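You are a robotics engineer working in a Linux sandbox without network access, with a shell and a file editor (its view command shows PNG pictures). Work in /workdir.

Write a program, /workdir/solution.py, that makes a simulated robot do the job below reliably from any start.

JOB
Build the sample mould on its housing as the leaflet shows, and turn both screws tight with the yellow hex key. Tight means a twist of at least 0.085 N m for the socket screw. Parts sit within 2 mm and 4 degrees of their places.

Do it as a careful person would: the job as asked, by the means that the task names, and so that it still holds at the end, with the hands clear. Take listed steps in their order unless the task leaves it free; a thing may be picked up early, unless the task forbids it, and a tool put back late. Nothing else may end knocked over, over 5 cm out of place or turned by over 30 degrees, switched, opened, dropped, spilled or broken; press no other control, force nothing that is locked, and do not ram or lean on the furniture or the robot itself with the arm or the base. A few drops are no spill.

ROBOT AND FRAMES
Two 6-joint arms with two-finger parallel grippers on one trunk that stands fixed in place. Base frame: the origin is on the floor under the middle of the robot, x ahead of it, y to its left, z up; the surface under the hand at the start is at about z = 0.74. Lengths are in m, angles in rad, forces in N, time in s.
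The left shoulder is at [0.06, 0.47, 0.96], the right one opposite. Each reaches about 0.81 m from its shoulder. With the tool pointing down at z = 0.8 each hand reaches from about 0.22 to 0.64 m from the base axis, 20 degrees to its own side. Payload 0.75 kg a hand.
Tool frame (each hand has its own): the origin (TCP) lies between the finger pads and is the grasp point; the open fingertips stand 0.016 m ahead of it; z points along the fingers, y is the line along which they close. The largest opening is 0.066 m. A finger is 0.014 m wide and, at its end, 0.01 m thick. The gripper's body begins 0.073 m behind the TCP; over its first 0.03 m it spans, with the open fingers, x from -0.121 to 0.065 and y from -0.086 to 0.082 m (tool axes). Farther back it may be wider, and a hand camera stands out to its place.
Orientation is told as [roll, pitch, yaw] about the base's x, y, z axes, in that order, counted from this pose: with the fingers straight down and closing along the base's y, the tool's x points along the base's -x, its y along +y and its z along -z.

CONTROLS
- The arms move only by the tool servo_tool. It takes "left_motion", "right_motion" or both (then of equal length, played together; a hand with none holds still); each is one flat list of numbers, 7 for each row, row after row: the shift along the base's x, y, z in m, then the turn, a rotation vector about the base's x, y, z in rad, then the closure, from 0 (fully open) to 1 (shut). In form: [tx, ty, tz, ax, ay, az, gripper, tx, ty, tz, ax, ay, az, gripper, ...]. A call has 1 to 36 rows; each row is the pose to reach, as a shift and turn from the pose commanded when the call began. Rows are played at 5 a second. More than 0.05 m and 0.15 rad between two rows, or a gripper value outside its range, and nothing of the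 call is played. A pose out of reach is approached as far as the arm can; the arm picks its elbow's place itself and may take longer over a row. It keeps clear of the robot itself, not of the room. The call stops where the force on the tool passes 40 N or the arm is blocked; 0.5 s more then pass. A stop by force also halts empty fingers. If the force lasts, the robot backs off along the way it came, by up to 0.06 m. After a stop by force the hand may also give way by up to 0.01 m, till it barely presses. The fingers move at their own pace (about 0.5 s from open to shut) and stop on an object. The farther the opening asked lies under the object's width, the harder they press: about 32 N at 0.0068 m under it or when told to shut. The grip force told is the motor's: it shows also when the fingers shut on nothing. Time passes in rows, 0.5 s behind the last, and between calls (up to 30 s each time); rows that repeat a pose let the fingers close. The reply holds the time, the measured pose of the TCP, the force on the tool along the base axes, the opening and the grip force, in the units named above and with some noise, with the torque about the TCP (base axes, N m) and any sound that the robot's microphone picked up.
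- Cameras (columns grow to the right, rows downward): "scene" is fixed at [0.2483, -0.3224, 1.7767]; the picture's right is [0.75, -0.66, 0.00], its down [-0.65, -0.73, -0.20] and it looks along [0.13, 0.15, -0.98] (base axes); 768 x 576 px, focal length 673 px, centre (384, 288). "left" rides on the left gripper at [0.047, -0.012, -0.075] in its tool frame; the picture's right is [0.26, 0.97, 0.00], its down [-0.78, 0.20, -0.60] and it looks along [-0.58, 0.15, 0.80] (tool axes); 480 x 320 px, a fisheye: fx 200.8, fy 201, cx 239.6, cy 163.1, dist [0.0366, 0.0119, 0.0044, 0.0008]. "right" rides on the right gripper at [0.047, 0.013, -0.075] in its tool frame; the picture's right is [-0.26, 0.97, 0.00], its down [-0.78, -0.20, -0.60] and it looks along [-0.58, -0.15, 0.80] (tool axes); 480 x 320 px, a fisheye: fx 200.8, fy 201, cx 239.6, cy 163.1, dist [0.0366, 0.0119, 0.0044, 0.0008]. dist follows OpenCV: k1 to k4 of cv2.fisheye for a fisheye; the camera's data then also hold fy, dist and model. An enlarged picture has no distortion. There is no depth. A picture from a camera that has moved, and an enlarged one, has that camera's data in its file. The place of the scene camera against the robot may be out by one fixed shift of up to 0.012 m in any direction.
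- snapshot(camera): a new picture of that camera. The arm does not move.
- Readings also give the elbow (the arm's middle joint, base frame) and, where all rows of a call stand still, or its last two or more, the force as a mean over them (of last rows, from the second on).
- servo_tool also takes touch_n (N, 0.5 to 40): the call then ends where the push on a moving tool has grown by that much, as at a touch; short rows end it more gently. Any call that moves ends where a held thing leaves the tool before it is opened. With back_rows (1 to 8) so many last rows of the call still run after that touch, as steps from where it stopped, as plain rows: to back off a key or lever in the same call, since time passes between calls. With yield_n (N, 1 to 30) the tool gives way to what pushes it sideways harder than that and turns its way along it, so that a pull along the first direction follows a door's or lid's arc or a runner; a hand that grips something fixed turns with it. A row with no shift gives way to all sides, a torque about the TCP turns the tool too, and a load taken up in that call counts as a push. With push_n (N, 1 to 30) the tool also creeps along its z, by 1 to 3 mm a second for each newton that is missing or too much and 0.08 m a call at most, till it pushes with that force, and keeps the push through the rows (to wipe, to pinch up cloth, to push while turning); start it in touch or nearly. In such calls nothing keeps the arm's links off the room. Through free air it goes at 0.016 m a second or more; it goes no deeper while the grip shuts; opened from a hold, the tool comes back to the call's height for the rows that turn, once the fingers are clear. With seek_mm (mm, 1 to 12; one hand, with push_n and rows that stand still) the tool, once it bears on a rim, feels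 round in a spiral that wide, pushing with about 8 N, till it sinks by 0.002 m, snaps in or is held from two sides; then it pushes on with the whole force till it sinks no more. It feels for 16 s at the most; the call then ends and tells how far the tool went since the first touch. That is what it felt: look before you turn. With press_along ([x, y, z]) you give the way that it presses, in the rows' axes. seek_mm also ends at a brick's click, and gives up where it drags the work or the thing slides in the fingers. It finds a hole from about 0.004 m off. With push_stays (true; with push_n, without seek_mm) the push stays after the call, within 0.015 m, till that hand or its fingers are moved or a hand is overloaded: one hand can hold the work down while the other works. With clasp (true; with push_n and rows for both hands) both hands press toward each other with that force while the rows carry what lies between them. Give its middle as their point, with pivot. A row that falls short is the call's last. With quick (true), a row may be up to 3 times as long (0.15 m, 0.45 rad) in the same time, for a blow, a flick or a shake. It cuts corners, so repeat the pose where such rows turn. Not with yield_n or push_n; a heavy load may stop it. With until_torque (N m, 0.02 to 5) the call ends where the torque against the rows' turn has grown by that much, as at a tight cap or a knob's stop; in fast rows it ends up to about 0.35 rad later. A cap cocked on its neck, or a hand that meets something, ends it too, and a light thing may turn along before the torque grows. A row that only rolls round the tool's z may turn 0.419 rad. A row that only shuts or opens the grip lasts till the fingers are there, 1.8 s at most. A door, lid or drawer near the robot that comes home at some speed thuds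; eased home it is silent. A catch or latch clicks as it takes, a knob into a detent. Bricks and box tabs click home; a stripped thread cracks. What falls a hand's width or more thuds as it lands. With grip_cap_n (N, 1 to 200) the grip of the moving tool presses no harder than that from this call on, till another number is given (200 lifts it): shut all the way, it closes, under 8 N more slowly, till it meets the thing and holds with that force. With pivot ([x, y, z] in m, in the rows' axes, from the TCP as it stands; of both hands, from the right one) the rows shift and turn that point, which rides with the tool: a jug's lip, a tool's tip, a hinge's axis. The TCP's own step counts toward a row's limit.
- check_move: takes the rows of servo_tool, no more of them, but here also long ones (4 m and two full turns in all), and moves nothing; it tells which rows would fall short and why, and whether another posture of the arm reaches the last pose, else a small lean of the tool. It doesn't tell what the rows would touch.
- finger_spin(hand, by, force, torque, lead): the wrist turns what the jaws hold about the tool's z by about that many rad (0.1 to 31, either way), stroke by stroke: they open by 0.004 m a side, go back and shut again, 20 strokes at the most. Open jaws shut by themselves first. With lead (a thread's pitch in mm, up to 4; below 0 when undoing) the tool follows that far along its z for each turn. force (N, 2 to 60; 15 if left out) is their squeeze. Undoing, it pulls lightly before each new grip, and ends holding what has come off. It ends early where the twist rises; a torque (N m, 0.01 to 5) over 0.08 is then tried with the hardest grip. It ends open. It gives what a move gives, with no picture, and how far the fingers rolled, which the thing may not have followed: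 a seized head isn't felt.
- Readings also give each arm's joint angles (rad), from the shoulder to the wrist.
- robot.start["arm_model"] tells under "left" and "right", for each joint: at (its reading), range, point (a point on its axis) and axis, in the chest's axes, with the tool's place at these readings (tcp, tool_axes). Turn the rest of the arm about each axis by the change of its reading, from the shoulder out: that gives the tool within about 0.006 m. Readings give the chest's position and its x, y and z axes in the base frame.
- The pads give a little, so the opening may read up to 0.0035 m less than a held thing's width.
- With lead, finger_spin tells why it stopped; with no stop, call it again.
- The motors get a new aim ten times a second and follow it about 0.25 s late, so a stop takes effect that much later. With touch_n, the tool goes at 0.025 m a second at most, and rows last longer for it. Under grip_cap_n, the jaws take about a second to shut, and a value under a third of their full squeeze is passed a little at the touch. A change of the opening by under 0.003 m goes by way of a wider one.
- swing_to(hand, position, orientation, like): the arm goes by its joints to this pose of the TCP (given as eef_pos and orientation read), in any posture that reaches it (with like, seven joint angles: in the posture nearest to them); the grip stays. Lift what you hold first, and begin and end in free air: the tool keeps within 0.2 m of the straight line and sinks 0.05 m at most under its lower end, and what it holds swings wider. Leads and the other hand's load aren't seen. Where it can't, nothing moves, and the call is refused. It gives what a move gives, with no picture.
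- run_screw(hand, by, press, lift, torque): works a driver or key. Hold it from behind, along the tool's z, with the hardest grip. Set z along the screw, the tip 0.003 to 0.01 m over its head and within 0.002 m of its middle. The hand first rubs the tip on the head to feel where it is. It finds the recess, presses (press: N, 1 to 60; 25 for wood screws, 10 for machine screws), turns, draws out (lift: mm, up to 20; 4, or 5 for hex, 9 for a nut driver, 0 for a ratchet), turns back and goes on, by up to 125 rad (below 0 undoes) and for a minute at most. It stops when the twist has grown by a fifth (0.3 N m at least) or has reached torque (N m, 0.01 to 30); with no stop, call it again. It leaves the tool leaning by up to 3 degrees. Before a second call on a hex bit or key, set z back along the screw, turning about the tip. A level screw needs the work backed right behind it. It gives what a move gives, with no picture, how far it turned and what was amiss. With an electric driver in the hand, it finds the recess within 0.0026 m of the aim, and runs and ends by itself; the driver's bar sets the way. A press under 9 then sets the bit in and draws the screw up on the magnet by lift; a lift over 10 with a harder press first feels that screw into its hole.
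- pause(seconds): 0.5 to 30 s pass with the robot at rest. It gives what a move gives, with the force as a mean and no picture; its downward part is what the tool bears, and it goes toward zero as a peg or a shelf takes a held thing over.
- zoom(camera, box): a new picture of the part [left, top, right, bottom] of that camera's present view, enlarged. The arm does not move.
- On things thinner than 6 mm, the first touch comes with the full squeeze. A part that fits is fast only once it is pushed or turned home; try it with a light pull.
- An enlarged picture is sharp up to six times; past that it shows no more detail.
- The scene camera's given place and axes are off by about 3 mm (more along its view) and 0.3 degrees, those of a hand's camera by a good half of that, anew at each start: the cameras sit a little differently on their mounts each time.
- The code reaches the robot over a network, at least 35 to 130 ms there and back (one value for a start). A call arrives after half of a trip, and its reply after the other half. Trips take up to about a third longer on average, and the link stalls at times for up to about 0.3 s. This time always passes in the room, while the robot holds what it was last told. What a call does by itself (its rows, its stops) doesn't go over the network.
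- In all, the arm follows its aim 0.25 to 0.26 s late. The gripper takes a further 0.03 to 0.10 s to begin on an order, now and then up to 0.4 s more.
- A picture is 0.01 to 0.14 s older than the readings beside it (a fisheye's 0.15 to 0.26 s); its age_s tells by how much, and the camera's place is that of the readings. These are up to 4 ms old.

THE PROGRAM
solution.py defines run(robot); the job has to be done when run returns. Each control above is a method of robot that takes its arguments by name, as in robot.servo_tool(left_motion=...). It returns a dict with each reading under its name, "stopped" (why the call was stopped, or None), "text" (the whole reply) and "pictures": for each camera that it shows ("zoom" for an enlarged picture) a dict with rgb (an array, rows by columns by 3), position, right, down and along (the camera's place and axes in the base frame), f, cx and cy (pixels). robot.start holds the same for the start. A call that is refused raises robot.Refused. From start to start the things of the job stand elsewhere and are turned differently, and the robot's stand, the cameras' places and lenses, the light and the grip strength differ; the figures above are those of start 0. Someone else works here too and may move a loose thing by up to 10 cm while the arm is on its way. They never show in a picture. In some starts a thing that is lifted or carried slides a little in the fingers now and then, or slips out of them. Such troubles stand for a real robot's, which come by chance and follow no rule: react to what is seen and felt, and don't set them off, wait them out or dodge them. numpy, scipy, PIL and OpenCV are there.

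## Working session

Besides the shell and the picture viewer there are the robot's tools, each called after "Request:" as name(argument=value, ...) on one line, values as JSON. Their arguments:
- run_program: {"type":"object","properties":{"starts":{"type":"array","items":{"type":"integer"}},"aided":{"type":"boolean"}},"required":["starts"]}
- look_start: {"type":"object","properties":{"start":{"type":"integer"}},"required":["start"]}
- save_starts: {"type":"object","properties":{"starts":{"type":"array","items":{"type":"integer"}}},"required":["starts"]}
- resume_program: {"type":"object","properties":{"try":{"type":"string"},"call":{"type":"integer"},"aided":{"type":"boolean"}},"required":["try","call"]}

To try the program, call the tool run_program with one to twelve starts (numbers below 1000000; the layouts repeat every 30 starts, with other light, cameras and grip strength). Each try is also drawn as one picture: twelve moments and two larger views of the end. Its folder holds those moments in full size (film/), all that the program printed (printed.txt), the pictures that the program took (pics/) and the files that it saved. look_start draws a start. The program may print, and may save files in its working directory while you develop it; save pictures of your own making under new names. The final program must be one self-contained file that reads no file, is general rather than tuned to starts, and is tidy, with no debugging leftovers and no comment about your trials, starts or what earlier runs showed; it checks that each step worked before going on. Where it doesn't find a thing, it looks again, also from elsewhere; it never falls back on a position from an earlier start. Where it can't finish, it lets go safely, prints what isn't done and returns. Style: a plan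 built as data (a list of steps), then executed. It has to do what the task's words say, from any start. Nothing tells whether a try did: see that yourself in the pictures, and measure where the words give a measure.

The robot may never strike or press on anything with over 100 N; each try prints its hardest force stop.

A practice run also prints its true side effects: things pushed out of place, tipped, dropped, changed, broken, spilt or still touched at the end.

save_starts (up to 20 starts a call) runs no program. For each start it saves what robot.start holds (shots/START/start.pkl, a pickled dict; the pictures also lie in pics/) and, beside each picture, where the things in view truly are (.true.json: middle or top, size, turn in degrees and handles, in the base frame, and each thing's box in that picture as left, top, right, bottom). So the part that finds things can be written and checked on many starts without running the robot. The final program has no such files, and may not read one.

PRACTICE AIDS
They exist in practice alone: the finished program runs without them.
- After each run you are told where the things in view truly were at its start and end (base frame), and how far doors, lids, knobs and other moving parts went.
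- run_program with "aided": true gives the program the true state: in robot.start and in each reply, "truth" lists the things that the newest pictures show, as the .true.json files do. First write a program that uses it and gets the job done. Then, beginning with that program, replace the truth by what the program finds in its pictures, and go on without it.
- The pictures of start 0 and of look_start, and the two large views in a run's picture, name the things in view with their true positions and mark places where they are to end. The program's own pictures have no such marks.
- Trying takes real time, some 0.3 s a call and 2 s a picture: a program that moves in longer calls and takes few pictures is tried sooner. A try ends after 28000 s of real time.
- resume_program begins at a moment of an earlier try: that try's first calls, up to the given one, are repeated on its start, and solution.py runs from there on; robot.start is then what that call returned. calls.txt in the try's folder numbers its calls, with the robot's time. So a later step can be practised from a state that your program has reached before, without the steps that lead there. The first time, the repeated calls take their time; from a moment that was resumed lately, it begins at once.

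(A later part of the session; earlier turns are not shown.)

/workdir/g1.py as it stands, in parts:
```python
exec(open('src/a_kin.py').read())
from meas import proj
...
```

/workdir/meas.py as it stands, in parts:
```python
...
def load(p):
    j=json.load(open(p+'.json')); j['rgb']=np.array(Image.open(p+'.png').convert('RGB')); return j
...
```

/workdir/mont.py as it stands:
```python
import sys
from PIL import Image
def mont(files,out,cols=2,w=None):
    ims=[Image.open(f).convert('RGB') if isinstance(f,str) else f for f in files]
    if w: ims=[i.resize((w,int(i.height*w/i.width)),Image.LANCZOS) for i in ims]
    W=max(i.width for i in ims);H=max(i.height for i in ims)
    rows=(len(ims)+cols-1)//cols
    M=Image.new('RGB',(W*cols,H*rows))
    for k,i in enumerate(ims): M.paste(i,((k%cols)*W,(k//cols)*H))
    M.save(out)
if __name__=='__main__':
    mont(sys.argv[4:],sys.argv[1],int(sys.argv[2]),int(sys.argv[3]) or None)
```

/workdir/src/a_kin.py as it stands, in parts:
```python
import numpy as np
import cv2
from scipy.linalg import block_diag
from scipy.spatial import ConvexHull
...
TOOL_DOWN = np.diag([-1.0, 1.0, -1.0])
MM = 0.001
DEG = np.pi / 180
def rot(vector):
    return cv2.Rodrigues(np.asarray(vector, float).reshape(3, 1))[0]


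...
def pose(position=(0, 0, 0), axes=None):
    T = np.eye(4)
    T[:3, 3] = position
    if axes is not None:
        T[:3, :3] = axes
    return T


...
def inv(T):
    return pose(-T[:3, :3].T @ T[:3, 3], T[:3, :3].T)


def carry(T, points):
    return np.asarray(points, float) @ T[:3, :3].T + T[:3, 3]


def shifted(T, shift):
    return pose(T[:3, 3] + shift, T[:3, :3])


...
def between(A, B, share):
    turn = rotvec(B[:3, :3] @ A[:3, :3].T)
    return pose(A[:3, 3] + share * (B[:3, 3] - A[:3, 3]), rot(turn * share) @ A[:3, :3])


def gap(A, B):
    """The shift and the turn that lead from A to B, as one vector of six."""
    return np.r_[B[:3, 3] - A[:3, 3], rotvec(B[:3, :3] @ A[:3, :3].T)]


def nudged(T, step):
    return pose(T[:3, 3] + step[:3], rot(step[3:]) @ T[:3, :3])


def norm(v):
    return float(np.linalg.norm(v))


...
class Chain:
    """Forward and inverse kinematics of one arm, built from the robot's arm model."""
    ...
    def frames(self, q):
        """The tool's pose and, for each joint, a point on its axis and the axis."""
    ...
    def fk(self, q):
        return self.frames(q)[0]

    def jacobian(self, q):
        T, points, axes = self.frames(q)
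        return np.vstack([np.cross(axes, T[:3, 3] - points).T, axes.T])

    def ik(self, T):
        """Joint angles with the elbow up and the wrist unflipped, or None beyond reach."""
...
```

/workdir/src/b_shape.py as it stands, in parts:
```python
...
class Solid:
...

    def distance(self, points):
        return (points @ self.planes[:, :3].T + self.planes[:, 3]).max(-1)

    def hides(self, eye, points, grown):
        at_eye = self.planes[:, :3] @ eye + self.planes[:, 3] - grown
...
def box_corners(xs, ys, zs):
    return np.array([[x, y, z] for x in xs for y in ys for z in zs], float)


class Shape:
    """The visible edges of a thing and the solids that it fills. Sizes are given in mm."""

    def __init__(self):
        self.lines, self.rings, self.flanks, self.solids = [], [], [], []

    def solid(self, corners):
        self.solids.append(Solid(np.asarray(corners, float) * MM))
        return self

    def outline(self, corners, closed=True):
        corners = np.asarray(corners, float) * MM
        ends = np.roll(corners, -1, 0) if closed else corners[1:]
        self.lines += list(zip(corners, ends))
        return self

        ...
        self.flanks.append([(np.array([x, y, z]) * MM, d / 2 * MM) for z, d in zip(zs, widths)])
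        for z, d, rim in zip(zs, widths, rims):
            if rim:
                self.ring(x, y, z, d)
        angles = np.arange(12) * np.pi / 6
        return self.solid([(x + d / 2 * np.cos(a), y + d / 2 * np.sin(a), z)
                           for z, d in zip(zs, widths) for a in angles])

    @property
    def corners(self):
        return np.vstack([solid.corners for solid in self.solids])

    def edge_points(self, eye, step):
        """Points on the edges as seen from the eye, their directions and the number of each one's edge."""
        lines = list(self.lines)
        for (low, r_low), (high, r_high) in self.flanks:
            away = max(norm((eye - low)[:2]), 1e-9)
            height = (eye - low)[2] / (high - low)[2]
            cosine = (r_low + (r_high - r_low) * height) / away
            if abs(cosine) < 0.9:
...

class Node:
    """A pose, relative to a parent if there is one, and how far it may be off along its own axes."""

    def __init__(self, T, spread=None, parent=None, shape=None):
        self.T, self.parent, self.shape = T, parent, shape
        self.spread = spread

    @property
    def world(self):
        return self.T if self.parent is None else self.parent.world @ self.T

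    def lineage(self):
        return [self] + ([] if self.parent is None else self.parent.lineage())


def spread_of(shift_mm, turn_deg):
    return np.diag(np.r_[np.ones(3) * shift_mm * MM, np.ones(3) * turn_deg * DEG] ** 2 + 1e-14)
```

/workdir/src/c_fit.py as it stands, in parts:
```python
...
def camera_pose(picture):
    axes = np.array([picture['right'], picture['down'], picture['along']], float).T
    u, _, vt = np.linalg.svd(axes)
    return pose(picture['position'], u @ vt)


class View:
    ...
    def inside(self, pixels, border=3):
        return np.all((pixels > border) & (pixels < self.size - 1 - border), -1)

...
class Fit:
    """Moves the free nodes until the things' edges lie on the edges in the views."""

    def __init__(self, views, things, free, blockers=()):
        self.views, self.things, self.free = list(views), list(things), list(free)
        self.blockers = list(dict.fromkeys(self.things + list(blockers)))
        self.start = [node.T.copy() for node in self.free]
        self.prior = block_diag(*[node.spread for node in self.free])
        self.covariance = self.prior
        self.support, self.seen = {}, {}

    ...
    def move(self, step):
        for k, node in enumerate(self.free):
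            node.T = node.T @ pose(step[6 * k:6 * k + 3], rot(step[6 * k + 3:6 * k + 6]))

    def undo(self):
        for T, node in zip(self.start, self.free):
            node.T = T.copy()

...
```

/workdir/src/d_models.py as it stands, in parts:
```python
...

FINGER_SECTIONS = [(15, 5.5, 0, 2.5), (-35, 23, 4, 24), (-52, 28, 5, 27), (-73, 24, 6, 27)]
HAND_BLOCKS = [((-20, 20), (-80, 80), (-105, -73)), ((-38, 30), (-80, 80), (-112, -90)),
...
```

View /workdir/v/a.png

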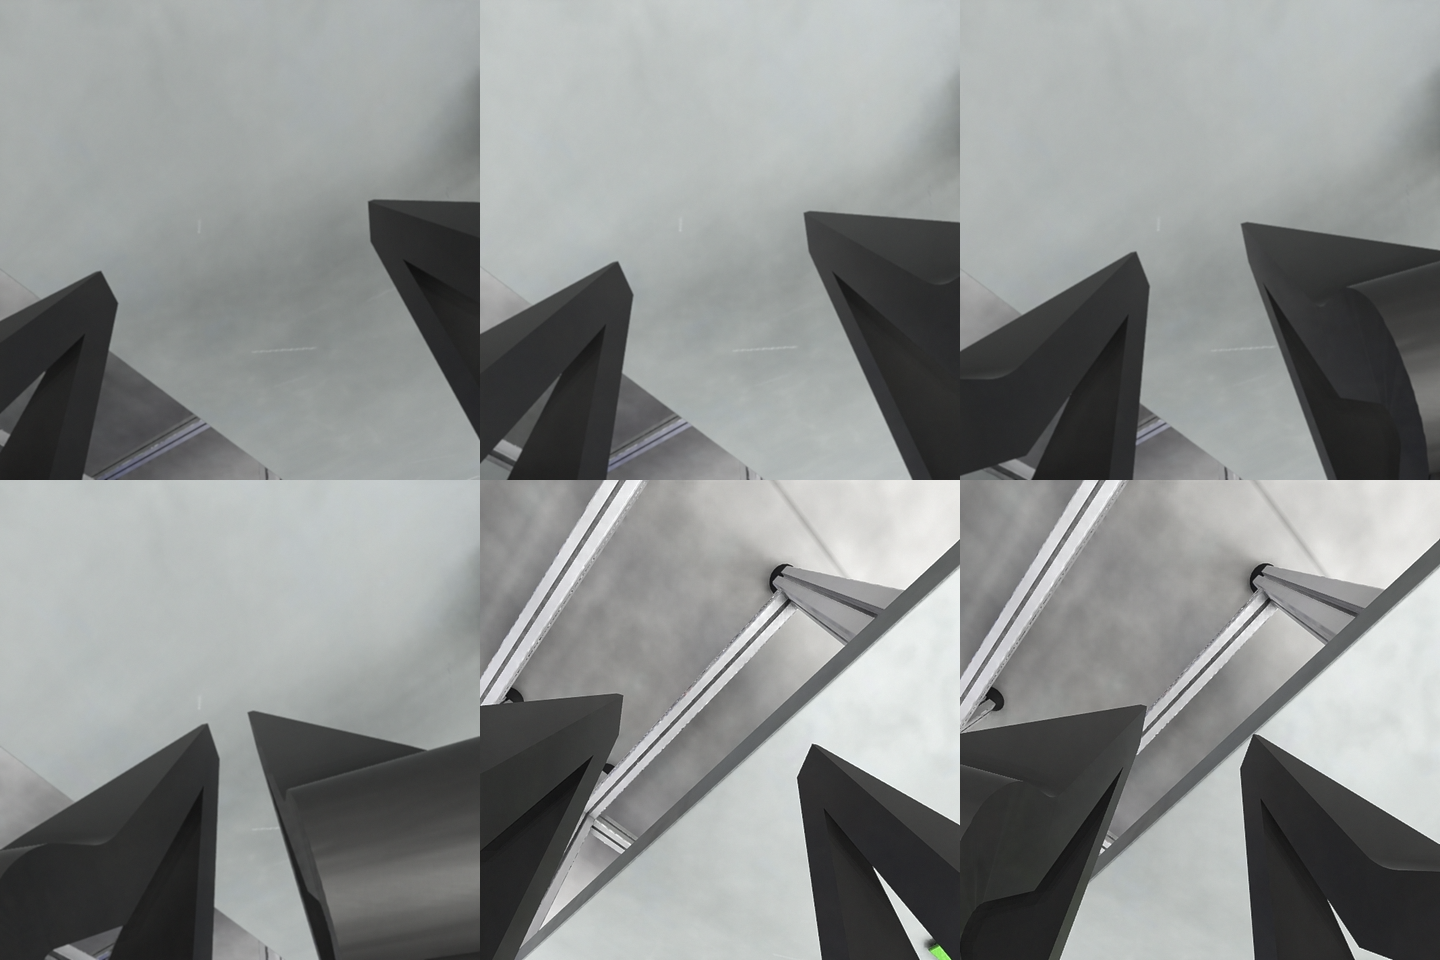

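```bash
cd /workdir && cat > g12.py <<'E'
exec(open('dev.py').read())
from scipy.optimize import least_squares
from scipy import ndimage
known={(0,'right'):(-2.5,0,.8),(60,'right'):(-.9,1.1,-1.9),(0,'left'):(-.7,1.5,1.8),(60,'left'):(1.1,-4.3,-4.1)}
D=[];keys=[]
for s in (0,60,5):
    for l in pickle.load(open(f'runs/007_start{s}/log.pkl','rb')):
        h=l['hand']; w=l['r'][h+'_grip_width']
        if w<.04: continue
        if (s,h) not in keys: keys.append((s,h))
        M=inv(l['T'])@camera_pose(l['pic']); 
        if w>.06: print(s,h,M[:3,3]*1e3,M[:3,:3].T.round(4).tolist())
        M[:3,3]=[.047,.012 if h=='right' else -.012,-.0755]
        g=cv2.GaussianBlur(l['pic']['rgb'].astype(np.float32).mean(2),(0,0),.7); m=g<(np.median(g[380:,:30])+np.percentile(g[:200],30))/2
        sd=cv2.GaussianBlur((ndimage.distance_transform_edt(~m)-.5)*~m-(ndimage.distance_transform_edt(m)-.5)*m,(0,0),1)
        D.append((keys.index((s,h)),w*500,M,l['pic'],sd))
def edges(p,half):
    xa,ya,za,t,xc,yc,xd,yd=p; E=[]
    for sd in (-1,1):
        f=lambda x,y,z:np.array([x,sd*(half+y),z])
        E+=[(f(xa*.6,ya,za),f(-xa*.8,ya,za),8),(f(-xa,ya,za),f(-xc,yc,-20),12),(f(xa,ya+t,za),f(xd,yd,-10),12)]
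    return np.vstack([a+(b-a)*np.linspace(.08,1,n)[:,None] for a,b,n in E])*MM
def px(x,d):
    k,half,M,pic,sd=d; Mm=shifted(M,x[8+3*k:11+3*k]*MM); P=carry(inv(Mm),edges(x[:8],half)); return P[:,:2]/P[:,2:]*pic['f']+[pic['cx']-.5,pic['cy']-.5]
def res(x):
    r=[]
    for d in D:
        u=px(x,d); ok=((u>2)&(u<477)).all(1); r.append(ndimage.map_coordinates(d[4],u.T[::-1],order=1,mode='nearest')*ok)
    for k,key in enumerate(keys): r.append((x[8+3*k:11+3*k]-known.get(key,(0,0,0)))*(.3 if key in known else .02))
    return np.concatenate(r)
x=np.r_[5.5,0,14,1,17,3,14,12,np.concatenate([known.get(k,(0,0,0)) for k in keys])]
for sc in (8,3,1): x=least_squares(res,x,loss='soft_l1',f_scale=sc,diff_step=None,x_scale=1).x
print(x[:8]); [print(k,x[8+3*i:11+3*i],known.get(k)) for i,k in enumerate(keys)]; print(np.median(np.abs(res(x))))
ims=[]
for d in D[:6]:
    im=np.ascontiguousarray(d[3]['rgb'][...,:3]).copy()
    for u in px(x,d): cv2.circle(im,tuple(np.round(u).astype(int).tolist()),1,(255,0,255),-1)
    ims.append(Image.fromarray(im[140:]))
mont(ims,'v/a.png',3)
E
OMP_NUM_THREADS=1 python3 g12.py
```

```text
0 right [ 47.551   11.4817 -75.9417] [[-0.2575, 0.9663, -0.0018], [-0.7758, -0.2079, -0.5958], [-0.5761, -0.152, 0.8031]]
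0 left [ 47.1628 -13.8898 -75.3762] [[0.2547, 0.967, -0.0006], [-0.776, 0.204, -0.5968], [-0.577, 0.1525, 0.8024]]
60 right [ 46.2999  12.3386 -75.9324] [[-0.2561, 0.9667, 0.0005], [-0.7761, -0.2053, -0.5962], [-0.5762, -0.153, 0.8029]]
60 left [ 45.555  -12.7504 -75.26  ] [[0.2573, 0.9663, 0.0007], [-0.7752, 0.2069, -0.5968], [-0.5769, 0.153, 0.8024]]
5 right [ 47.8847  12.5413 -75.5472] [[-0.2559, 0.9667, 0.0008], [-0.7754, -0.2048, -0.5974], [-0.5773, -0.1534, 0.802]]
5 left [ 48.3551 -13.0599 -75.4844] [[0.2566, 0.9665, -0.0013], [-0.7756, 0.2051, -0.597], [-0.5768, 0.1542, 0.8022]]
[ 4.1622 -0.1659 33.8774  6.524  25.6326  5.8278 15.9345 16.3992]
(0, 'right') [-4.9294  0.3366 18.8844] (-2.5, 0, 0.8)
(0, 'left') [-4.3581  1.6909 20.8582] (-0.7, 1.5, 1.8)
(60, 'right') [-3.756   1.1942 16.4166] (-0.9, 1.1, -1.9)
(60, 'left') [-0.918  -3.8503 15.8616] (1.1, -4.3, -4.1)
(5, 'right') [-2.2391  1.0164 15.8418] None
(5, 'left') [-4.5653  0.2412 22.8969] None
0.3076366655883489
```

View /workdir/v/a.png

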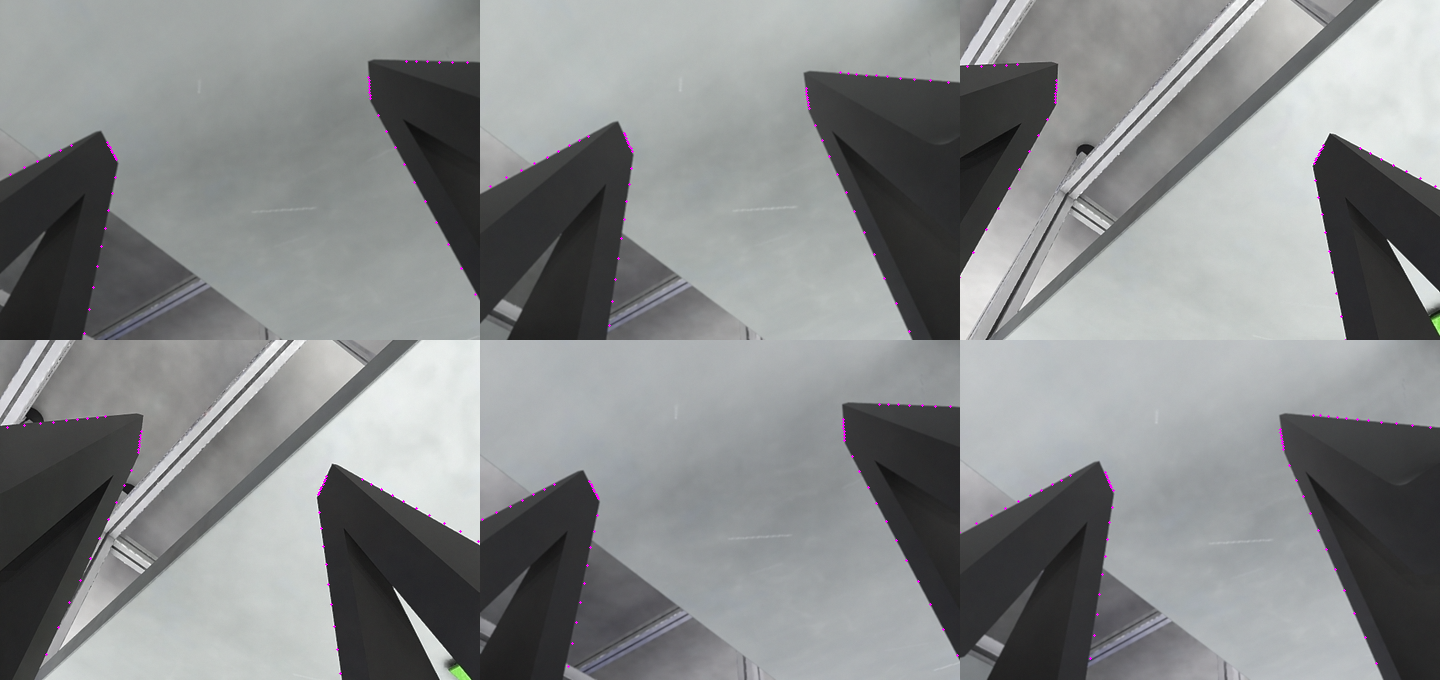

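```bash
cd /workdir && python3 - <<'E'
s=open('g12.py').read()
s=s.replace("xa,ya,za,t,xc,yc,xd,yd=p; E=[]","xa,ya,za,t,xc,yc,xd,yd=p; E=[]; xn=xa+9.4")
s=s.replace("[(f(xa*.6,ya,za),f(-xa*.8,ya,za),8),(f(-xa,ya,za),f(-xc,yc,-20),12),(f(xa,ya+t,za),f(xd,yd,-10),12)]","[(f(xn-.5,ya,za),f(xa+.5,ya,za),8),(f(xa,ya,za),f(-xc,yc,-20),12),(f(xn,ya+t,za),f(xd,yd,-10),12)]")
s=s.replace("x=np.r_[5.5,0,14,1,17,3,14,12,","x=np.r_[-1.4,0,15,1,15,3.7,16,10,").replace("    return np.concatenate(r)","    r.append(30*np.mean([x[8+3*k:11+3*k]-known[key] for k,key in enumerate(keys) if key in known],0)*[1,0,1])\n    return np.concatenate(r)").replace("(.3 if key in known else .02)","0.02").replace("if w>.06: print","if w>.16: print")
s+="""
p0=pickle.load(open('shots/0/start.pkl','rb')); m=p0['arm_model']['right']; print(m['point'][-1],m['axis'][-1],m['tcp'],np.cross(np.array(m['tcp'])-m['point'][-1],m['axis'][-1]))
"""
open('g12.py','w').write(s)
E
OMP_NUM_THREADS=1 python3 g12.py
```

```text
[-2.503   0.2814 18.9291  5.1086 18.61    4.966  13.6543 14.5776]
(0, 'right') [-2.1858  0.5396  2.51  ] (-2.5, 0, 0.8)
(0, 'left') [-1.688   1.4892  4.7204] (-0.7, 1.5, 1.8)
(60, 'right') [-1.0178  1.406   0.0811] (-0.9, 1.1, -1.9)
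(60, 'left') [ 1.8917 -4.1544 -0.4722] (1.1, -4.3, -4.1)
(5, 'right') [ 0.5675  1.2237 -0.5853] None
(5, 'left') [-1.9601 -0.0381  7.2081] None
0.5117104944981986
[0.351, -0.353, 0.1612] [-0.0091, -0.0042, -1.0] [0.3502, -0.3534, 0.0662] [ 0.      0.0001 -0.    ]
```

```bash
cd /workdir && python3 - <<'E'
s=open('g12.py').read()
a=s.index("x=np.r_[-1.4"); b=s.index("print(x[:8])")
s=s[:a]+"""mt=np.array([[-4.9294,0.3366,18.8844],[-4.3581,1.6909,20.8582],[-3.756,1.1942,16.4166],[-0.918,-3.8503,15.8616],[-2.2391,1.0164,15.8418],[-4.5653,0.2412,22.8969]])-[-2.75,0,18.9]
p=np.r_[-1.4,-.17,15,1,15.3,3.7,14,12]
for sc in (3,1,.5):
    y=least_squares(lambda y:res(np.r_[p[:3],y,mt.ravel()]),p[3:],loss='soft_l1',f_scale=sc).x; p[3:]=y
x=np.r_[p,mt.ravel()]
"""+s[b:]
open('g12.py','w').write(s)
E
OMP_NUM_THREADS=1 python3 g12.py
```

```text
[-1.4    -0.17   15.      3.3444 15.7302  3.8394 13.0548 13.5647]
(0, 'right') [-2.1794  0.3366 -0.0156] (-2.5, 0, 0.8)
(0, 'left') [-1.6081  1.6909  1.9582] (-0.7, 1.5, 1.8)
(60, 'right') [-1.006   1.1942 -2.4834] (-0.9, 1.1, -1.9)
(60, 'left') [ 1.832  -3.8503 -3.0384] (1.1, -4.3, -4.1)
(5, 'right') [ 0.5109  1.0164 -3.0582] None
(5, 'left') [-1.8153  0.2412  3.9969] None
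0.3950025431074059
[0.351, -0.353, 0.1612] [-0.0091, -0.0042, -1.0] [0.3502, -0.3534, 0.0662] [ 0.      0.0001 -0.    ]
```

```bash
cd /workdir && cp -r src src_old && python3 - <<'E'
import re
s=open('src/b_shape.py').read()
a=s.index('class Node:')
s=s[:a]+'''class Node:
    """A pose, relative to a parent if there is one."""

    def __init__(self, T, parent=None, shape=None):
        self.T, self.parent, self.shape = T, parent, shape

    @property
    def world(self):
        return self.T if self.parent is None else self.parent.world @ self.T

    def lineage(self):
        return [self] + ([] if self.parent is None else self.parent.lineage())

    def sensitivity(self):
        """How the pose, in its own axes, changes with the numbers that the belief keeps for it."""
        return np.eye(6)

    def correct(self, step):
        self.T = self.T @ pose(step[:3], rot(step[3:]))


def spread_of(shift_mm, turn_deg, axes=np.eye(3)):
    """The covariance of a pose that may be off by so much along and about these axes."""
    sizes = np.r_[np.ones(3) * shift_mm * MM, np.ones(3) * turn_deg * DEG]
    both = block_diag(axes, axes)
    return both @ np.diag(sizes ** 2 + 1e-12) @ both.T
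'''
s=s.replace('''    def distance(self, points):
        return (points @ self.planes[:, :3].T + self.planes[:, 3]).max(-1)

''','''    def skeleton(self, step):
        """Points along the edges."""
        hull = ConvexHull(self.corners)
        points = [self.corners[hull.vertices]]
        for k, others in enumerate(hull.neighbors):
            for n in others[others > k]:
                a, b = self.corners[np.intersect1d(hull.simplices[k], hull.simplices[n])]
                if hull.equations[k, :3] @ hull.equations[n, :3] < 0.999 and norm(b - a) > step:
                    points.append(np.linspace(a, b, int(norm(b - a) / step) + 2)[1:-1])
        return np.vstack(points)

''')
s=s.replace('''    def __init__(self):
        self.lines, self.rings, self.flanks, self.solids = [], [], [], []
''','''    def __init__(self, grain=6):
        self.lines, self.rings, self.flanks, self.solids = [], [], [], []
        self.grain = grain * MM
''')
s=s.replace('''    @property
    def corners(self):
        return np.vstack([solid.corners for solid in self.solids])
''','''    @cached_property
    def corners(self):
        points = np.vstack([solid.corners for solid in self.solids])
        return points[ConvexHull(points).vertices]

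    @cached_property
    def middle(self):
        return (self.corners.min(0) + self.corners.max(0)) / 2

    @cached_property
    def radius(self):
        return np.linalg.norm(self.corners - self.middle, axis=1).max()

    @cached_property
    def skeleton(self):
        return np.vstack([solid.skeleton(max(self.grain, solid.radius / 8)) for solid in self.solids])

    @cached_property
    def planes(self):
        most = max(len(solid.planes) for solid in self.solids)
        return np.stack([np.resize(solid.planes, (most, 4)) for solid in self.solids], 1)

    def distance(self, points, within):
        """How near the nearest of the points comes, up to a limit; below zero inside."""
        points = points[((points - self.middle) ** 2).sum(1) < (self.radius + within) ** 2]
        if not len(points):
            return within
        return min(within, (self.planes[..., :3] @ points.T + self.planes[..., 3:]).max(0).min())
''')
open('src/b_shape.py','w').write(s)
s=open('src/a_kin.py').read()
s=s.replace("import numpy as np\nimport cv2\n","from collections import namedtuple\nfrom functools import cached_property, lru_cache\nfrom itertools import product\n\nimport cv2\nimport numpy as np\n")
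s=s.replace('''    def jacobian(self, q):
        T, points, axes = self.frames(q)
        return np.vstack([np.cross(axes, T[:3, 3] - points).T, axes.T])''','''    def jacobian(self, q, point=(0, 0, 0)):
        T, points, axes = self.frames(q)
        return np.vstack([np.cross(axes, carry(T, point) - points).T, axes.T])''')
open('src/a_kin.py','w').write(s)

s=open('src/c_fit.py').read()
s=s.replace('''    def __init__(self, views, things, free, blockers=()):
        self.views, self.things, self.free = list(views), list(things), list(free)
        self.blockers = list(dict.fromkeys(self.things + list(blockers)))
        self.start = [node.T.copy() for node in self.free]
        self.prior = block_diag(*[node.spread for node in self.free])
        self.covariance = self.prior
''','''    def __init__(self, views, things, free, prior, blockers=()):
        self.views, self.things, self.free = list(views), list(things), list(free)
        self.blockers = list(dict.fromkeys(self.things + list(blockers)))
        self.start = [node.T.copy() for node in self.free]
        self.prior = self.covariance = prior
''')
s=s.replace('''        for k, node in enumerate(self.free):
            node.T = node.T @ pose(step[6 * k:6 * k + 3], rot(step[6 * k + 3:6 * k + 6]))
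''','''        for node, part in zip(self.free, step.reshape(-1, 6)):
            Node.correct(node, part)
''')
open('src/c_fit.py','w').write(s)
E
cat > src/e_belief.py <<'E'


# ---------------------------------------------------------------- what is known, and how well

class Belief:
    """The joint covariance of all poses and of the arms' errors: an extended Kalman filter."""

    def __init__(self):
        self.P = np.zeros((0, 0))
        self.slots = {}

    def enter(self, node, spread):
        """Start afresh with this node."""
        if node not in self.slots:
            self.slots[node] = slice(len(self.P), len(self.P) + len(spread))
            self.P = block_diag(self.P, spread)
        self.fade(node, np.zeros(len(spread)), spread)

    def loosen(self, node, spread):
        self.fade(node, np.ones(len(spread)), spread)

    def fade(self, node, kept, spread):
        slot = self.slots[node]
        self.P[slot] *= kept[:, None]
        self.P[:, slot] *= kept
        self.P[slot, slot] += spread

    def sensitivity(self, nodes):
        G = np.zeros((6 * len(nodes), len(self.P)))
        for k, node in enumerate(nodes):
            G[6 * k:6 * k + 6, self.slots[node]] = node.sensitivity()
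        return G

    def spread(self, nodes):
        G = self.sensitivity(nodes)
        return G @ self.P @ G.T + 1e-12 * np.eye(len(G))

    def fit(self, views, things, blockers=()):
        nodes = [n for node in list(things) + [view.node for view in views] for n in node.lineage()]
        free = [node for node in dict.fromkeys(nodes) if node in self.slots]
        return Fit(views, things, free, self.spread(free), blockers)

    def absorb(self, fit):
        """Take over a fit's result, and what follows from it for everything else."""
        offset = fit.offset()
        fit.undo()
        gain = np.linalg.solve(fit.prior, self.sensitivity(fit.free) @ self.P).T
        self.P -= gain @ (fit.prior - fit.covariance) @ gain.T
        self.P = (self.P + self.P.T) / 2
        for node, slot in self.slots.items():
            node.correct(gain[slot] @ offset)
E
cat > src/f_arm.py <<'E'


# ---------------------------------------------------------------- the arms

WIDEST = 0.066
ERROR_SIZES = np.r_[np.array([0.7, 0.7, 0.7, 1.0, 3.0, 3.0]) * DEG, np.ones(3) * 8 * MM]
WOBBLE = np.r_[np.ones(3) * 1.0 * MM, np.ones(3) * 0.3 * DEG]
JITTER = np.r_[np.ones(3) * 0.1 * MM, np.ones(3) * 0.05 * DEG]
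JOINT_SETS = [np.flatnonzero(on) for on in product((0, 1), repeat=6) if any(on)]


class Trouble(Exception):
    """A step went wrong in a way that another go may mend."""


class Arm(Node):
    """One arm; the node is the pose where its tool truly is.

    The errors are the offsets of the six joints, the shift of the arm's base, and a rest that
    changes with the posture. The joints stick and sag, so each one is commanded beyond its aim.
    """

    def __init__(self, robot, side, belief):
        super().__init__(np.eye(4))
        self.robot, self.side, self.belief = robot, side, belief
        self.sign = 1 if side == 'left' else -1
        self.chain = Chain(robot.start['arm_model'][side], np.array(robot.start['chest position']))
        self.errors = np.zeros(15)
        self.learnt = np.zeros((2, 6))
        self.opening, self.held, self.other = WIDEST, None, None
        self.q = self.command = np.array(robot.start[side + '_joint angles'])[Chain.REAL]
        belief.enter(self, np.diag(np.r_[ERROR_SIZES, WOBBLE] ** 2))
        self.sense(robot.start)
        picture = robot.start['pictures'][side]
        self.camera = Node(inv(self.T) @ camera_pose(picture), self)
        self.lens = picture['f'], np.array([picture['cx'], picture['cy']]), np.array(picture['rgb'].shape[1::-1])
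        belief.enter(self.camera, spread_of((2, 2, 3), 0.2))

    def true_pose(self, q):
        return nudged(shifted(self.chain.fk(q + self.errors[:6]), self.errors[6:9]), self.errors[9:])

    def joints_for(self, T):
        """The joint readings at which the tool is truly at this pose, or None."""
        q = self.chain.ik(shifted(nudged(T, -self.errors[9:]), -self.errors[6:9]))
        return None if q is None else q - self.errors[:6]

    def sensitivity(self):
        G = np.c_[self.chain.jacobian(self.q + self.errors[:6]), np.eye(6)[:, :3], np.eye(6)]
        return block_diag(self.T[:3, :3].T, self.T[:3, :3].T) @ G

    def correct(self, step):
        self.errors += step
        self.T = self.true_pose(self.q)

    def sense(self, reply):
        axes = Rotation.from_euler('xyz', reply[self.side + '_orientation']).as_matrix() @ TOOL_DOWN
        coarse = np.array(reply[self.side + '_joint angles'])[Chain.REAL]
        q = self.chain.ik(pose(reply[self.side + '_eef_pos'], axes))
        q = coarse if q is None or np.abs(q - coarse).max() > 0.1 else q
        kept = np.exp(-norm(q - self.q) / 0.6)
        self.errors[9:] *= kept
        self.belief.fade(self, np.r_[np.ones(9), np.full(6, kept)],
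                         np.diag(np.r_[np.zeros(9), WOBBLE ** 2 * (1 - kept ** 2) + JITTER ** 2]))
        self.q, self.T = q, self.true_pose(q)
        self.width = reply[self.side + '_grip_width']
        self.wrench = np.r_[reply[self.side + '_wrist_force'], reply[self.side + '_torque']]
        self.shape = hand_shape(round(self.width / MM), self.sign)

    def call(self, control, **arguments):
        reply = getattr(self.robot, control)(**arguments)
        self.sense(reply)
        self.other.sense(reply)
        return reply

    def band(self, q):
        """By how much each joint ends beyond its command when it turns forward (first row) and backward."""
        T, points, _ = self.chain.frames(q)
        reach = norm(((T[:3, 3] + points[3]) / 2 - points[0])[:2])
        middle = np.array([0, 1 + 48 * reach, 7, 0, 0, 0]) * 1e-3
        half = np.array([3, 10 + 23 * reach, 10.5, 3.5, 5, 4]) * 1e-3
        return np.array([middle - half, middle + half]) + self.learnt

    def play(self, commands, openings=None, **options):
        """Send joint commands as rows of poses."""
        openings = [self.opening] * len(commands) if openings is None else openings
        rows, last = [], self.command
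        for command, opening in zip(commands, openings):
            step = gap(self.chain.fk(last), self.chain.fk(command))
            count = 1 + int(max(norm(step[:3]) / 0.044, norm(step[3:]) / 0.14))
            rows += [(last + (command - last) * (k + 1) / count, opening) for k in range(count)]
            last = command
        for first in range(0, len(rows), 36):
            begin = self.chain.fk(self.command)
            motion = [np.r_[gap(begin, self.chain.fk(command)), np.clip(1 - opening / WIDEST, 0, 1)]
                      for command, opening in rows[first:first + 36]]
            self.command, self.opening = rows[first:first + 36][-1]
            reply = self.call('servo_tool', **{self.side + '_motion': np.concatenate(motion).tolist()}, **options)
            if reply['stopped']:
                self.after_stop(reply['stopped'], begin, motion)
                return reply['stopped']
        return None

    def after_stop(self, why, begin, motion):
        """Find the command that the stopped call left behind."""
        if 'measured' in why:
            self.command = self.q
        else:
            self.command = self.q - self.band(self.q).mean(0)
        self.learnt[:] = 0

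    def commands_for(self, path):
        lag, anchor, commands = self.q - self.command, self.q.copy(), []
        forward, moving = np.zeros(6, bool), np.zeros(6, bool)
        for q in path:
            turning = np.abs(q - anchor) > 0.3e-3
            forward = np.where(turning, q > anchor, forward)
            moving |= turning
            anchor = np.where(turning, q, anchor)
            command = q - np.where(moving, np.where(forward, *self.band(q)), lag)
            command[2] = max(command[2], self.chain.crook + 0.08)
            commands.append(command)
        return commands, forward, moving

    def follow(self, path, free=True, **options):
        """Go through these joint readings, one to a row. In free air, learn from where the joints end."""
        before = self.q
        if norm(path[-1] - before) > 0.15:
            self.learnt *= 0.5
        commands, forward, moving = self.commands_for(path)
        stopped = self.play(commands, **options)
        if free and not stopped:
            low, high = self.band(self.q)
            asked, gone = path[-1] - before, self.q - before
            stuck = (np.abs(gone) < 0.3 * np.abs(asked)) & (np.abs(gone) < 1.5e-3)
            news = (self.q - path[-1] - stuck * np.sign(asked) * 0.08 * (high - low)) * moving
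            self.learnt += np.where(forward, [news, news / 2], [news / 2, news])
            self.learnt = np.clip(self.learnt, -0.03, 0.03)
        return stopped

    def line_to(self, T, pace):
        """The joint readings along a straight line, at so many metres a row."""
        step = gap(self.T, T)
        count = 1 + int(max(norm(step[:3]) / pace, norm(step[3:]) / (4 * pace)))
        path = [self.joints_for(between(self.T, T, (k + 1) / count)) for k in range(count)]
        if any(q is None for q in path) or np.abs(np.diff([self.q] + path, axis=0)).max() > 1:
            raise Trouble(f'the {self.side} hand cannot reach that far')
        return path

    def glide(self, T, pace=0.012, **options):
        path = self.line_to(T, pace)
        return self.follow(path + path[-1:], **options)

    def miss(self, T, point):
        return np.r_[carry(T, point) - carry(self.T, point), gap(self.T, T)[3:]]

    def thriftiest(self, miss, point, weights):
        """The joint step that mends a small miss with the least slack to take up."""
        J = self.chain.jacobian(self.q + self.errors[:6], point) * weights[:, None]
        slack = np.abs(self.band(self.q) - (self.q - self.command))
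        best, least = np.zeros(6), norm(miss * weights) ** 2
        for joints in JOINT_SETS:
            A = J[:, joints]
            step = np.linalg.solve(A.T @ A + 1e-4 * np.eye(len(joints)), A.T @ (miss * weights))
            doubt = 0.12 * np.where(step > 0, *slack[:, joints]) + 0.15 * np.abs(step) + 0.3e-3
            cost = norm(A @ step - miss * weights) ** 2 + norm(A * doubt) ** 2
            if cost < least:
                best, least = np.zeros(6), cost
                best[joints] = step
        return best

    def settle(self, T, point=(0, 0, 0), within=(0.5, 0.7, 1.0, 0.7), tries=10):
        """Creep up on a pose, till the point is within so many mm sideways and in height, and so many
        degrees of lean and of turn."""
        sideways, height, lean, turn = within
        weights = sideways * MM / np.array([sideways * MM] * 2 + [height * MM] + [lean * DEG] * 2 + [turn * DEG])
        for attempt in range(tries + 1):
            miss = self.miss(T, point)
            worst = max(norm(part) for part in np.split(miss * weights, [2, 3, 5])) / (sideways * MM)
            if worst < 1 or attempt == tries:
                return worst < 1
            step = self.thriftiest(miss, point, weights)
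            if not step.any() or worst > 8:
                step = self.line_to(T, 1)[-1] - self.q
            if self.follow([self.q + step]):
                return False

    def grip(self, opening, pace=0.008):
        """Open or shut the fingers, by so many metres a row."""
        count = int(np.clip(abs(opening - self.width) / pace, 1, 8))
        self.play([self.command] * (count + 2), list(np.linspace(self.width, opening, count + 1)[1:]) + [opening] * 2)
        return self.width

    def swing(self, q):
        """A move by the robot's own means; it also tells us the commanded pose for certain."""
        T = self.chain.fk(q)
        self.call('swing_to', hand=self.side, position=T[:3, 3].tolist(), like=np.insert(q, 2, 0).tolist(),
                  orientation=Rotation.from_matrix(T[:3, :3] @ TOOL_DOWN).as_euler('xyz').tolist())
        self.command = q
        self.learnt[:] = 0

    def fisheye(self, points, T=None):
        """Where points lie in the hand camera's picture."""
        f, centre, _ = self.lens
        local = carry(inv((self.T if T is None else T) @ self.camera.T), points)
        aside = np.linalg.norm(local[:, :2], axis=1, keepdims=True) + 1e-9
        angle = np.arctan2(aside, local[:, 2:])
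        return centre + f * angle * (1 + 0.04 * angle ** 2) * local[:, :2] / aside
E
python3 - <<'E'
s=open('/workdir/src/d_models.py').read()
a=s.index('FINGER_SECTIONS')
s=s[:a]+'''FINGER_SECTIONS = [(15, -2, 8.5, 0, 2.5), (-35, -22, 26, 4, 24), (-52, -25, 31, 5, 27), (-73, -22, 27, 6, 27)]
FINGER_EDGES = [[(7.5, -0.17, 15), (-0.9, -0.17, 15)], [(-2.5, 0.15, 12.2), (-15.7, 3.84, -20)],
                [(8.4, 4, 13), (13.05, 13.56, -10)]]
PAD = ((-7, 7), (0, 10), (-5, 16))
HAND_BLOCKS = [((-20, 24), (-82, 82), (-105, -73)), ((-38, 32), (-82, 82), (-112, -90)),
               ((-40, 20), (-22, 22), (-140, -100)), ((-121, -62), (-26, 26), (-142, -93)),
               ((-70, -35), (-20, 20), (-138, -110)), ((-33, 33), (-33, 33), (-230, -135))]


@lru_cache(None)
def hand_shape(opening, camera_side):
    """The gripper at this opening, with its camera as the last solid."""
    shape = Shape(5)
    for side in (-1, 1):
        shape.solid([(x, side * (opening / 2 + y), z) for z, back, front, inner, outer in FINGER_SECTIONS
                     for x in (back, front) for y in (inner, outer)])
        shape.solid((box_corners(*PAD) + [0, opening / 2, 0]) * [1, side, 1])
    for block in HAND_BLOCKS:
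        shape.solid(box_corners(*block))
    return shape.solid(box_corners((22, 65), (-14 * camera_side - 12, -14 * camera_side + 12), (-95, -71)))


def fingertip_shape(opening):
    shape = Shape()
    for side, edge in product((-1, 1), FINGER_EDGES):
        shape.outline((np.array(edge) + [0, opening / 2, 0]) * [1, side, 1], closed=False)
    return shape
'''
open('/workdir/src/d_models.py','w').write(s)
E
python3 - <<'E'
import pickle,numpy as np
L=pickle.load(open('/workdir/runs/006_start0/log.pkl','rb')); print(len(L)); print(L[3]['r']['text']); print({k:v for k,v in L[3]['pic'].items() if k!='rgb'})
p=pickle.load(open('/workdir/shots/0/start.pkl','rb')); print({k:v for k,v in p['pictures']['left'].items() if k!='rgb'}); print(p.keys())
E
cat shots/2/pics/*scene*.true.json | head -50
```

```text
64
time: 12.0
left_eef_pos: [0.1505, 0.7204, 1.044]
left_orientation: [-0.002, 0.024, 1.194]
left_wrist_force: [3.1, 5.9, 2.1]
left_torque: [-0.23, 0.01, 0.01]
left_grip_width: 0.0661
left_grasp_force: 0.0
left_joint angles: [-1.225, -0.288, 0.0, 1.929, 0.002, 1.525, -0.031]
left_elbow: [0.0527, 0.4411, 1.2639]
right_eef_pos: [0.5246, -0.1769, 0.9257]
right_orientation: [0.01, -0.003, 0.782]
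right_wrist_force: [-19.7, -11.6, -3.9]
right_torque: [-0.07, -0.08, -0.01]
right_grip_width: 0.0661
right_grasp_force: 0.0
right_joint angles: [0.559, 0.757, 0.0, 0.853, 0.01, 1.531, -0.223]
right_elbow: [0.2719, -0.3405, 1.1362]
right joints allow a turn about the tool's z of: [3.142, -2.793]
chest position: [-0.0, -0.0002, 0.9601]
chest axes: [[1.0, 0.0, 0.0], [0.0, 1.0, 0.0], [0.0, 0.0, 1.0]]
{'position': array([ 0.4819, -0.2026,  1.0013]), 'right': array([-0.498 ,  0.8671,  0.0125]), 'down': array([0.6987, 0.3928, 0.5979]), 'along': array([ 0.5135,  0.3065, -0.8015]), 'f': 251.0, 'cx': 238.8, 'cy': 286.2, 'age_s': 0.19}
{'position': array([ 0.244 , -0.0138,  1.1158]), 'right': array([-0.2542,  0.967 ,  0.0154]), 'down': array([0.7804, 0.1957, 0.5939]), 'along': array([ 0.5712,  0.163 , -0.8044]), 'f': 200.8, 'cx': 239.6, 'cy': 163.1, 'fy': 201.0, 'dist': array([0.0366, 0.0119, 0.0044, 0.0008]), 'model': 'fisheye', 'age_s': 0.182}
dict_keys(['stopped', 'text', 'time', 'left_eef_pos', 'left_orientation', 'left_wrist_force', 'left_torque', 'left_grip_width', 'left_grasp_force', 'left_joint angles', 'left_elbow', 'right_eef_pos', 'right_orientation', 'right_wrist_force', 'right_torque', 'right_grip_width', 'right_grasp_force', 'right_joint angles', 'right_elbow', 'chest position', 'chest axes', 'pictures', 'arm_model'])
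{"time_s": 0.0, "things": [{"name": "ejector plate", "centre": [0.38, 0.257, 0.745], "size": [0.1, 0.05, 0.01], "yaw": -25.0, "tilt": 0, "foot_top_z": [0.74, 0.75], "box": [294, 243, 356, 285]}, {"name": "retainer plate", "centre": [0.386, 0.403, 0.745], "size": [0.1, 0.05, 0.01], "yaw": -129.0, "tilt": 0, "foot_top_z": [0.74, 0.75], "box": [262, 178, 292, 231]}, {"name": "core plate", "centre": [0.559, 0.147, 0.75], "size": [0.14, 0.05, 0.02], "yaw": 75.0, "tilt": 0, "foot_top_z": [0.74, 0.76], "box": [412, 205, 474, 287]}, {"name": "core insert", "centre": [0.563, -0.239, 0.748], "size": [0.046, 0.032, 0.016], "yaw": 163.0, "tilt": 0, "foot_top_z": [0.74, 0.756], "box": [584, 396, 622, 426]}, {"name": "cavity plate", "centre": [0.463, -0.124, 0.75], "size": [0.14, 0.05, 0.02], "yaw": 103.0, "tilt": 0, "foot_top_z": [0.74, 0.76], "box": [484, 363, 556, 436]}, {"name": "sprue bush", "centre": [0.259, 0.015, 0.753], "size": [0.054, 0.026, 0.026], "yaw": -158.0, "tilt": 0, "foot_top_z": [0.74, 0.766], "box": [345, 395, 374, 432]}, {"name": "ejector pin", "centre": [0.28, 0.305, 0.78], "size": [0.01, 0.01, 0.071], "yaw": -90.0, "tilt": 0, "foot_top_z": [0.744, 0.815], "box": [254, 263, 266, 280]}, {"name": "return spring", "centre": [0.384, 0.115, 0.754], "size": [0.02, 0.02, 0.029], "yaw": 9.0, "tilt": 0, "foot_top_z": [0.74, 0.769], "box": [373, 312, 385, 328]}, {"name": "ejector pin", "centre": [0.28, 0.268, 0.78], "size": [0.01, 0.01, 0.071], "yaw": -90.0, "tilt": 0, "foot_top_z": [0.744, 0.815], "box": [268, 279, 279, 296]}, {"name": "return spring", "centre": [0.558, 0.257, 0.754], "size": [0.02, 0.02, 0.029], "yaw": -166.0, "tilt": 0, "foot_top_z": [0.74, 0.769], "box": [396, 193, 407, 210]}, {"name": "socket screw", "centre": [0.21, 0.112, 0.75], "size": [0.01, 0.01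, 0.02], "yaw": 47.0, "tilt": 0, "foot_top_z": [0.74, 0.76], "box": [296, 384, 302, 390]}, {"name": "socket screw", "centre": [0.399, -0.223, 0.75], "size": [0.01, 0.01, 0.02], "yaw": 110.0, "tilt": 0, "foot_top_z": [0.74, 0.76], "box": [521, 468, 528, 474]}, {"name": "t-handle hex key", "centre": [0.37, -0.28, 0.796], "size": [0.072, 0.016, 0.104], "yaw": -90.0, "tilt": 0, "foot_top_z": [0.744, 0.848], "box": [528, 490, 572, 536]}, {"name": "leaflet", "centre": [0.743, 0.23, 0.873], "size": [0.42, 0.193, 0.265], "yaw": -88.0, "tilt": 0, "foot_top_z": [0.74, 1.005], "box": [372, 0, 643, 266]}]}
```

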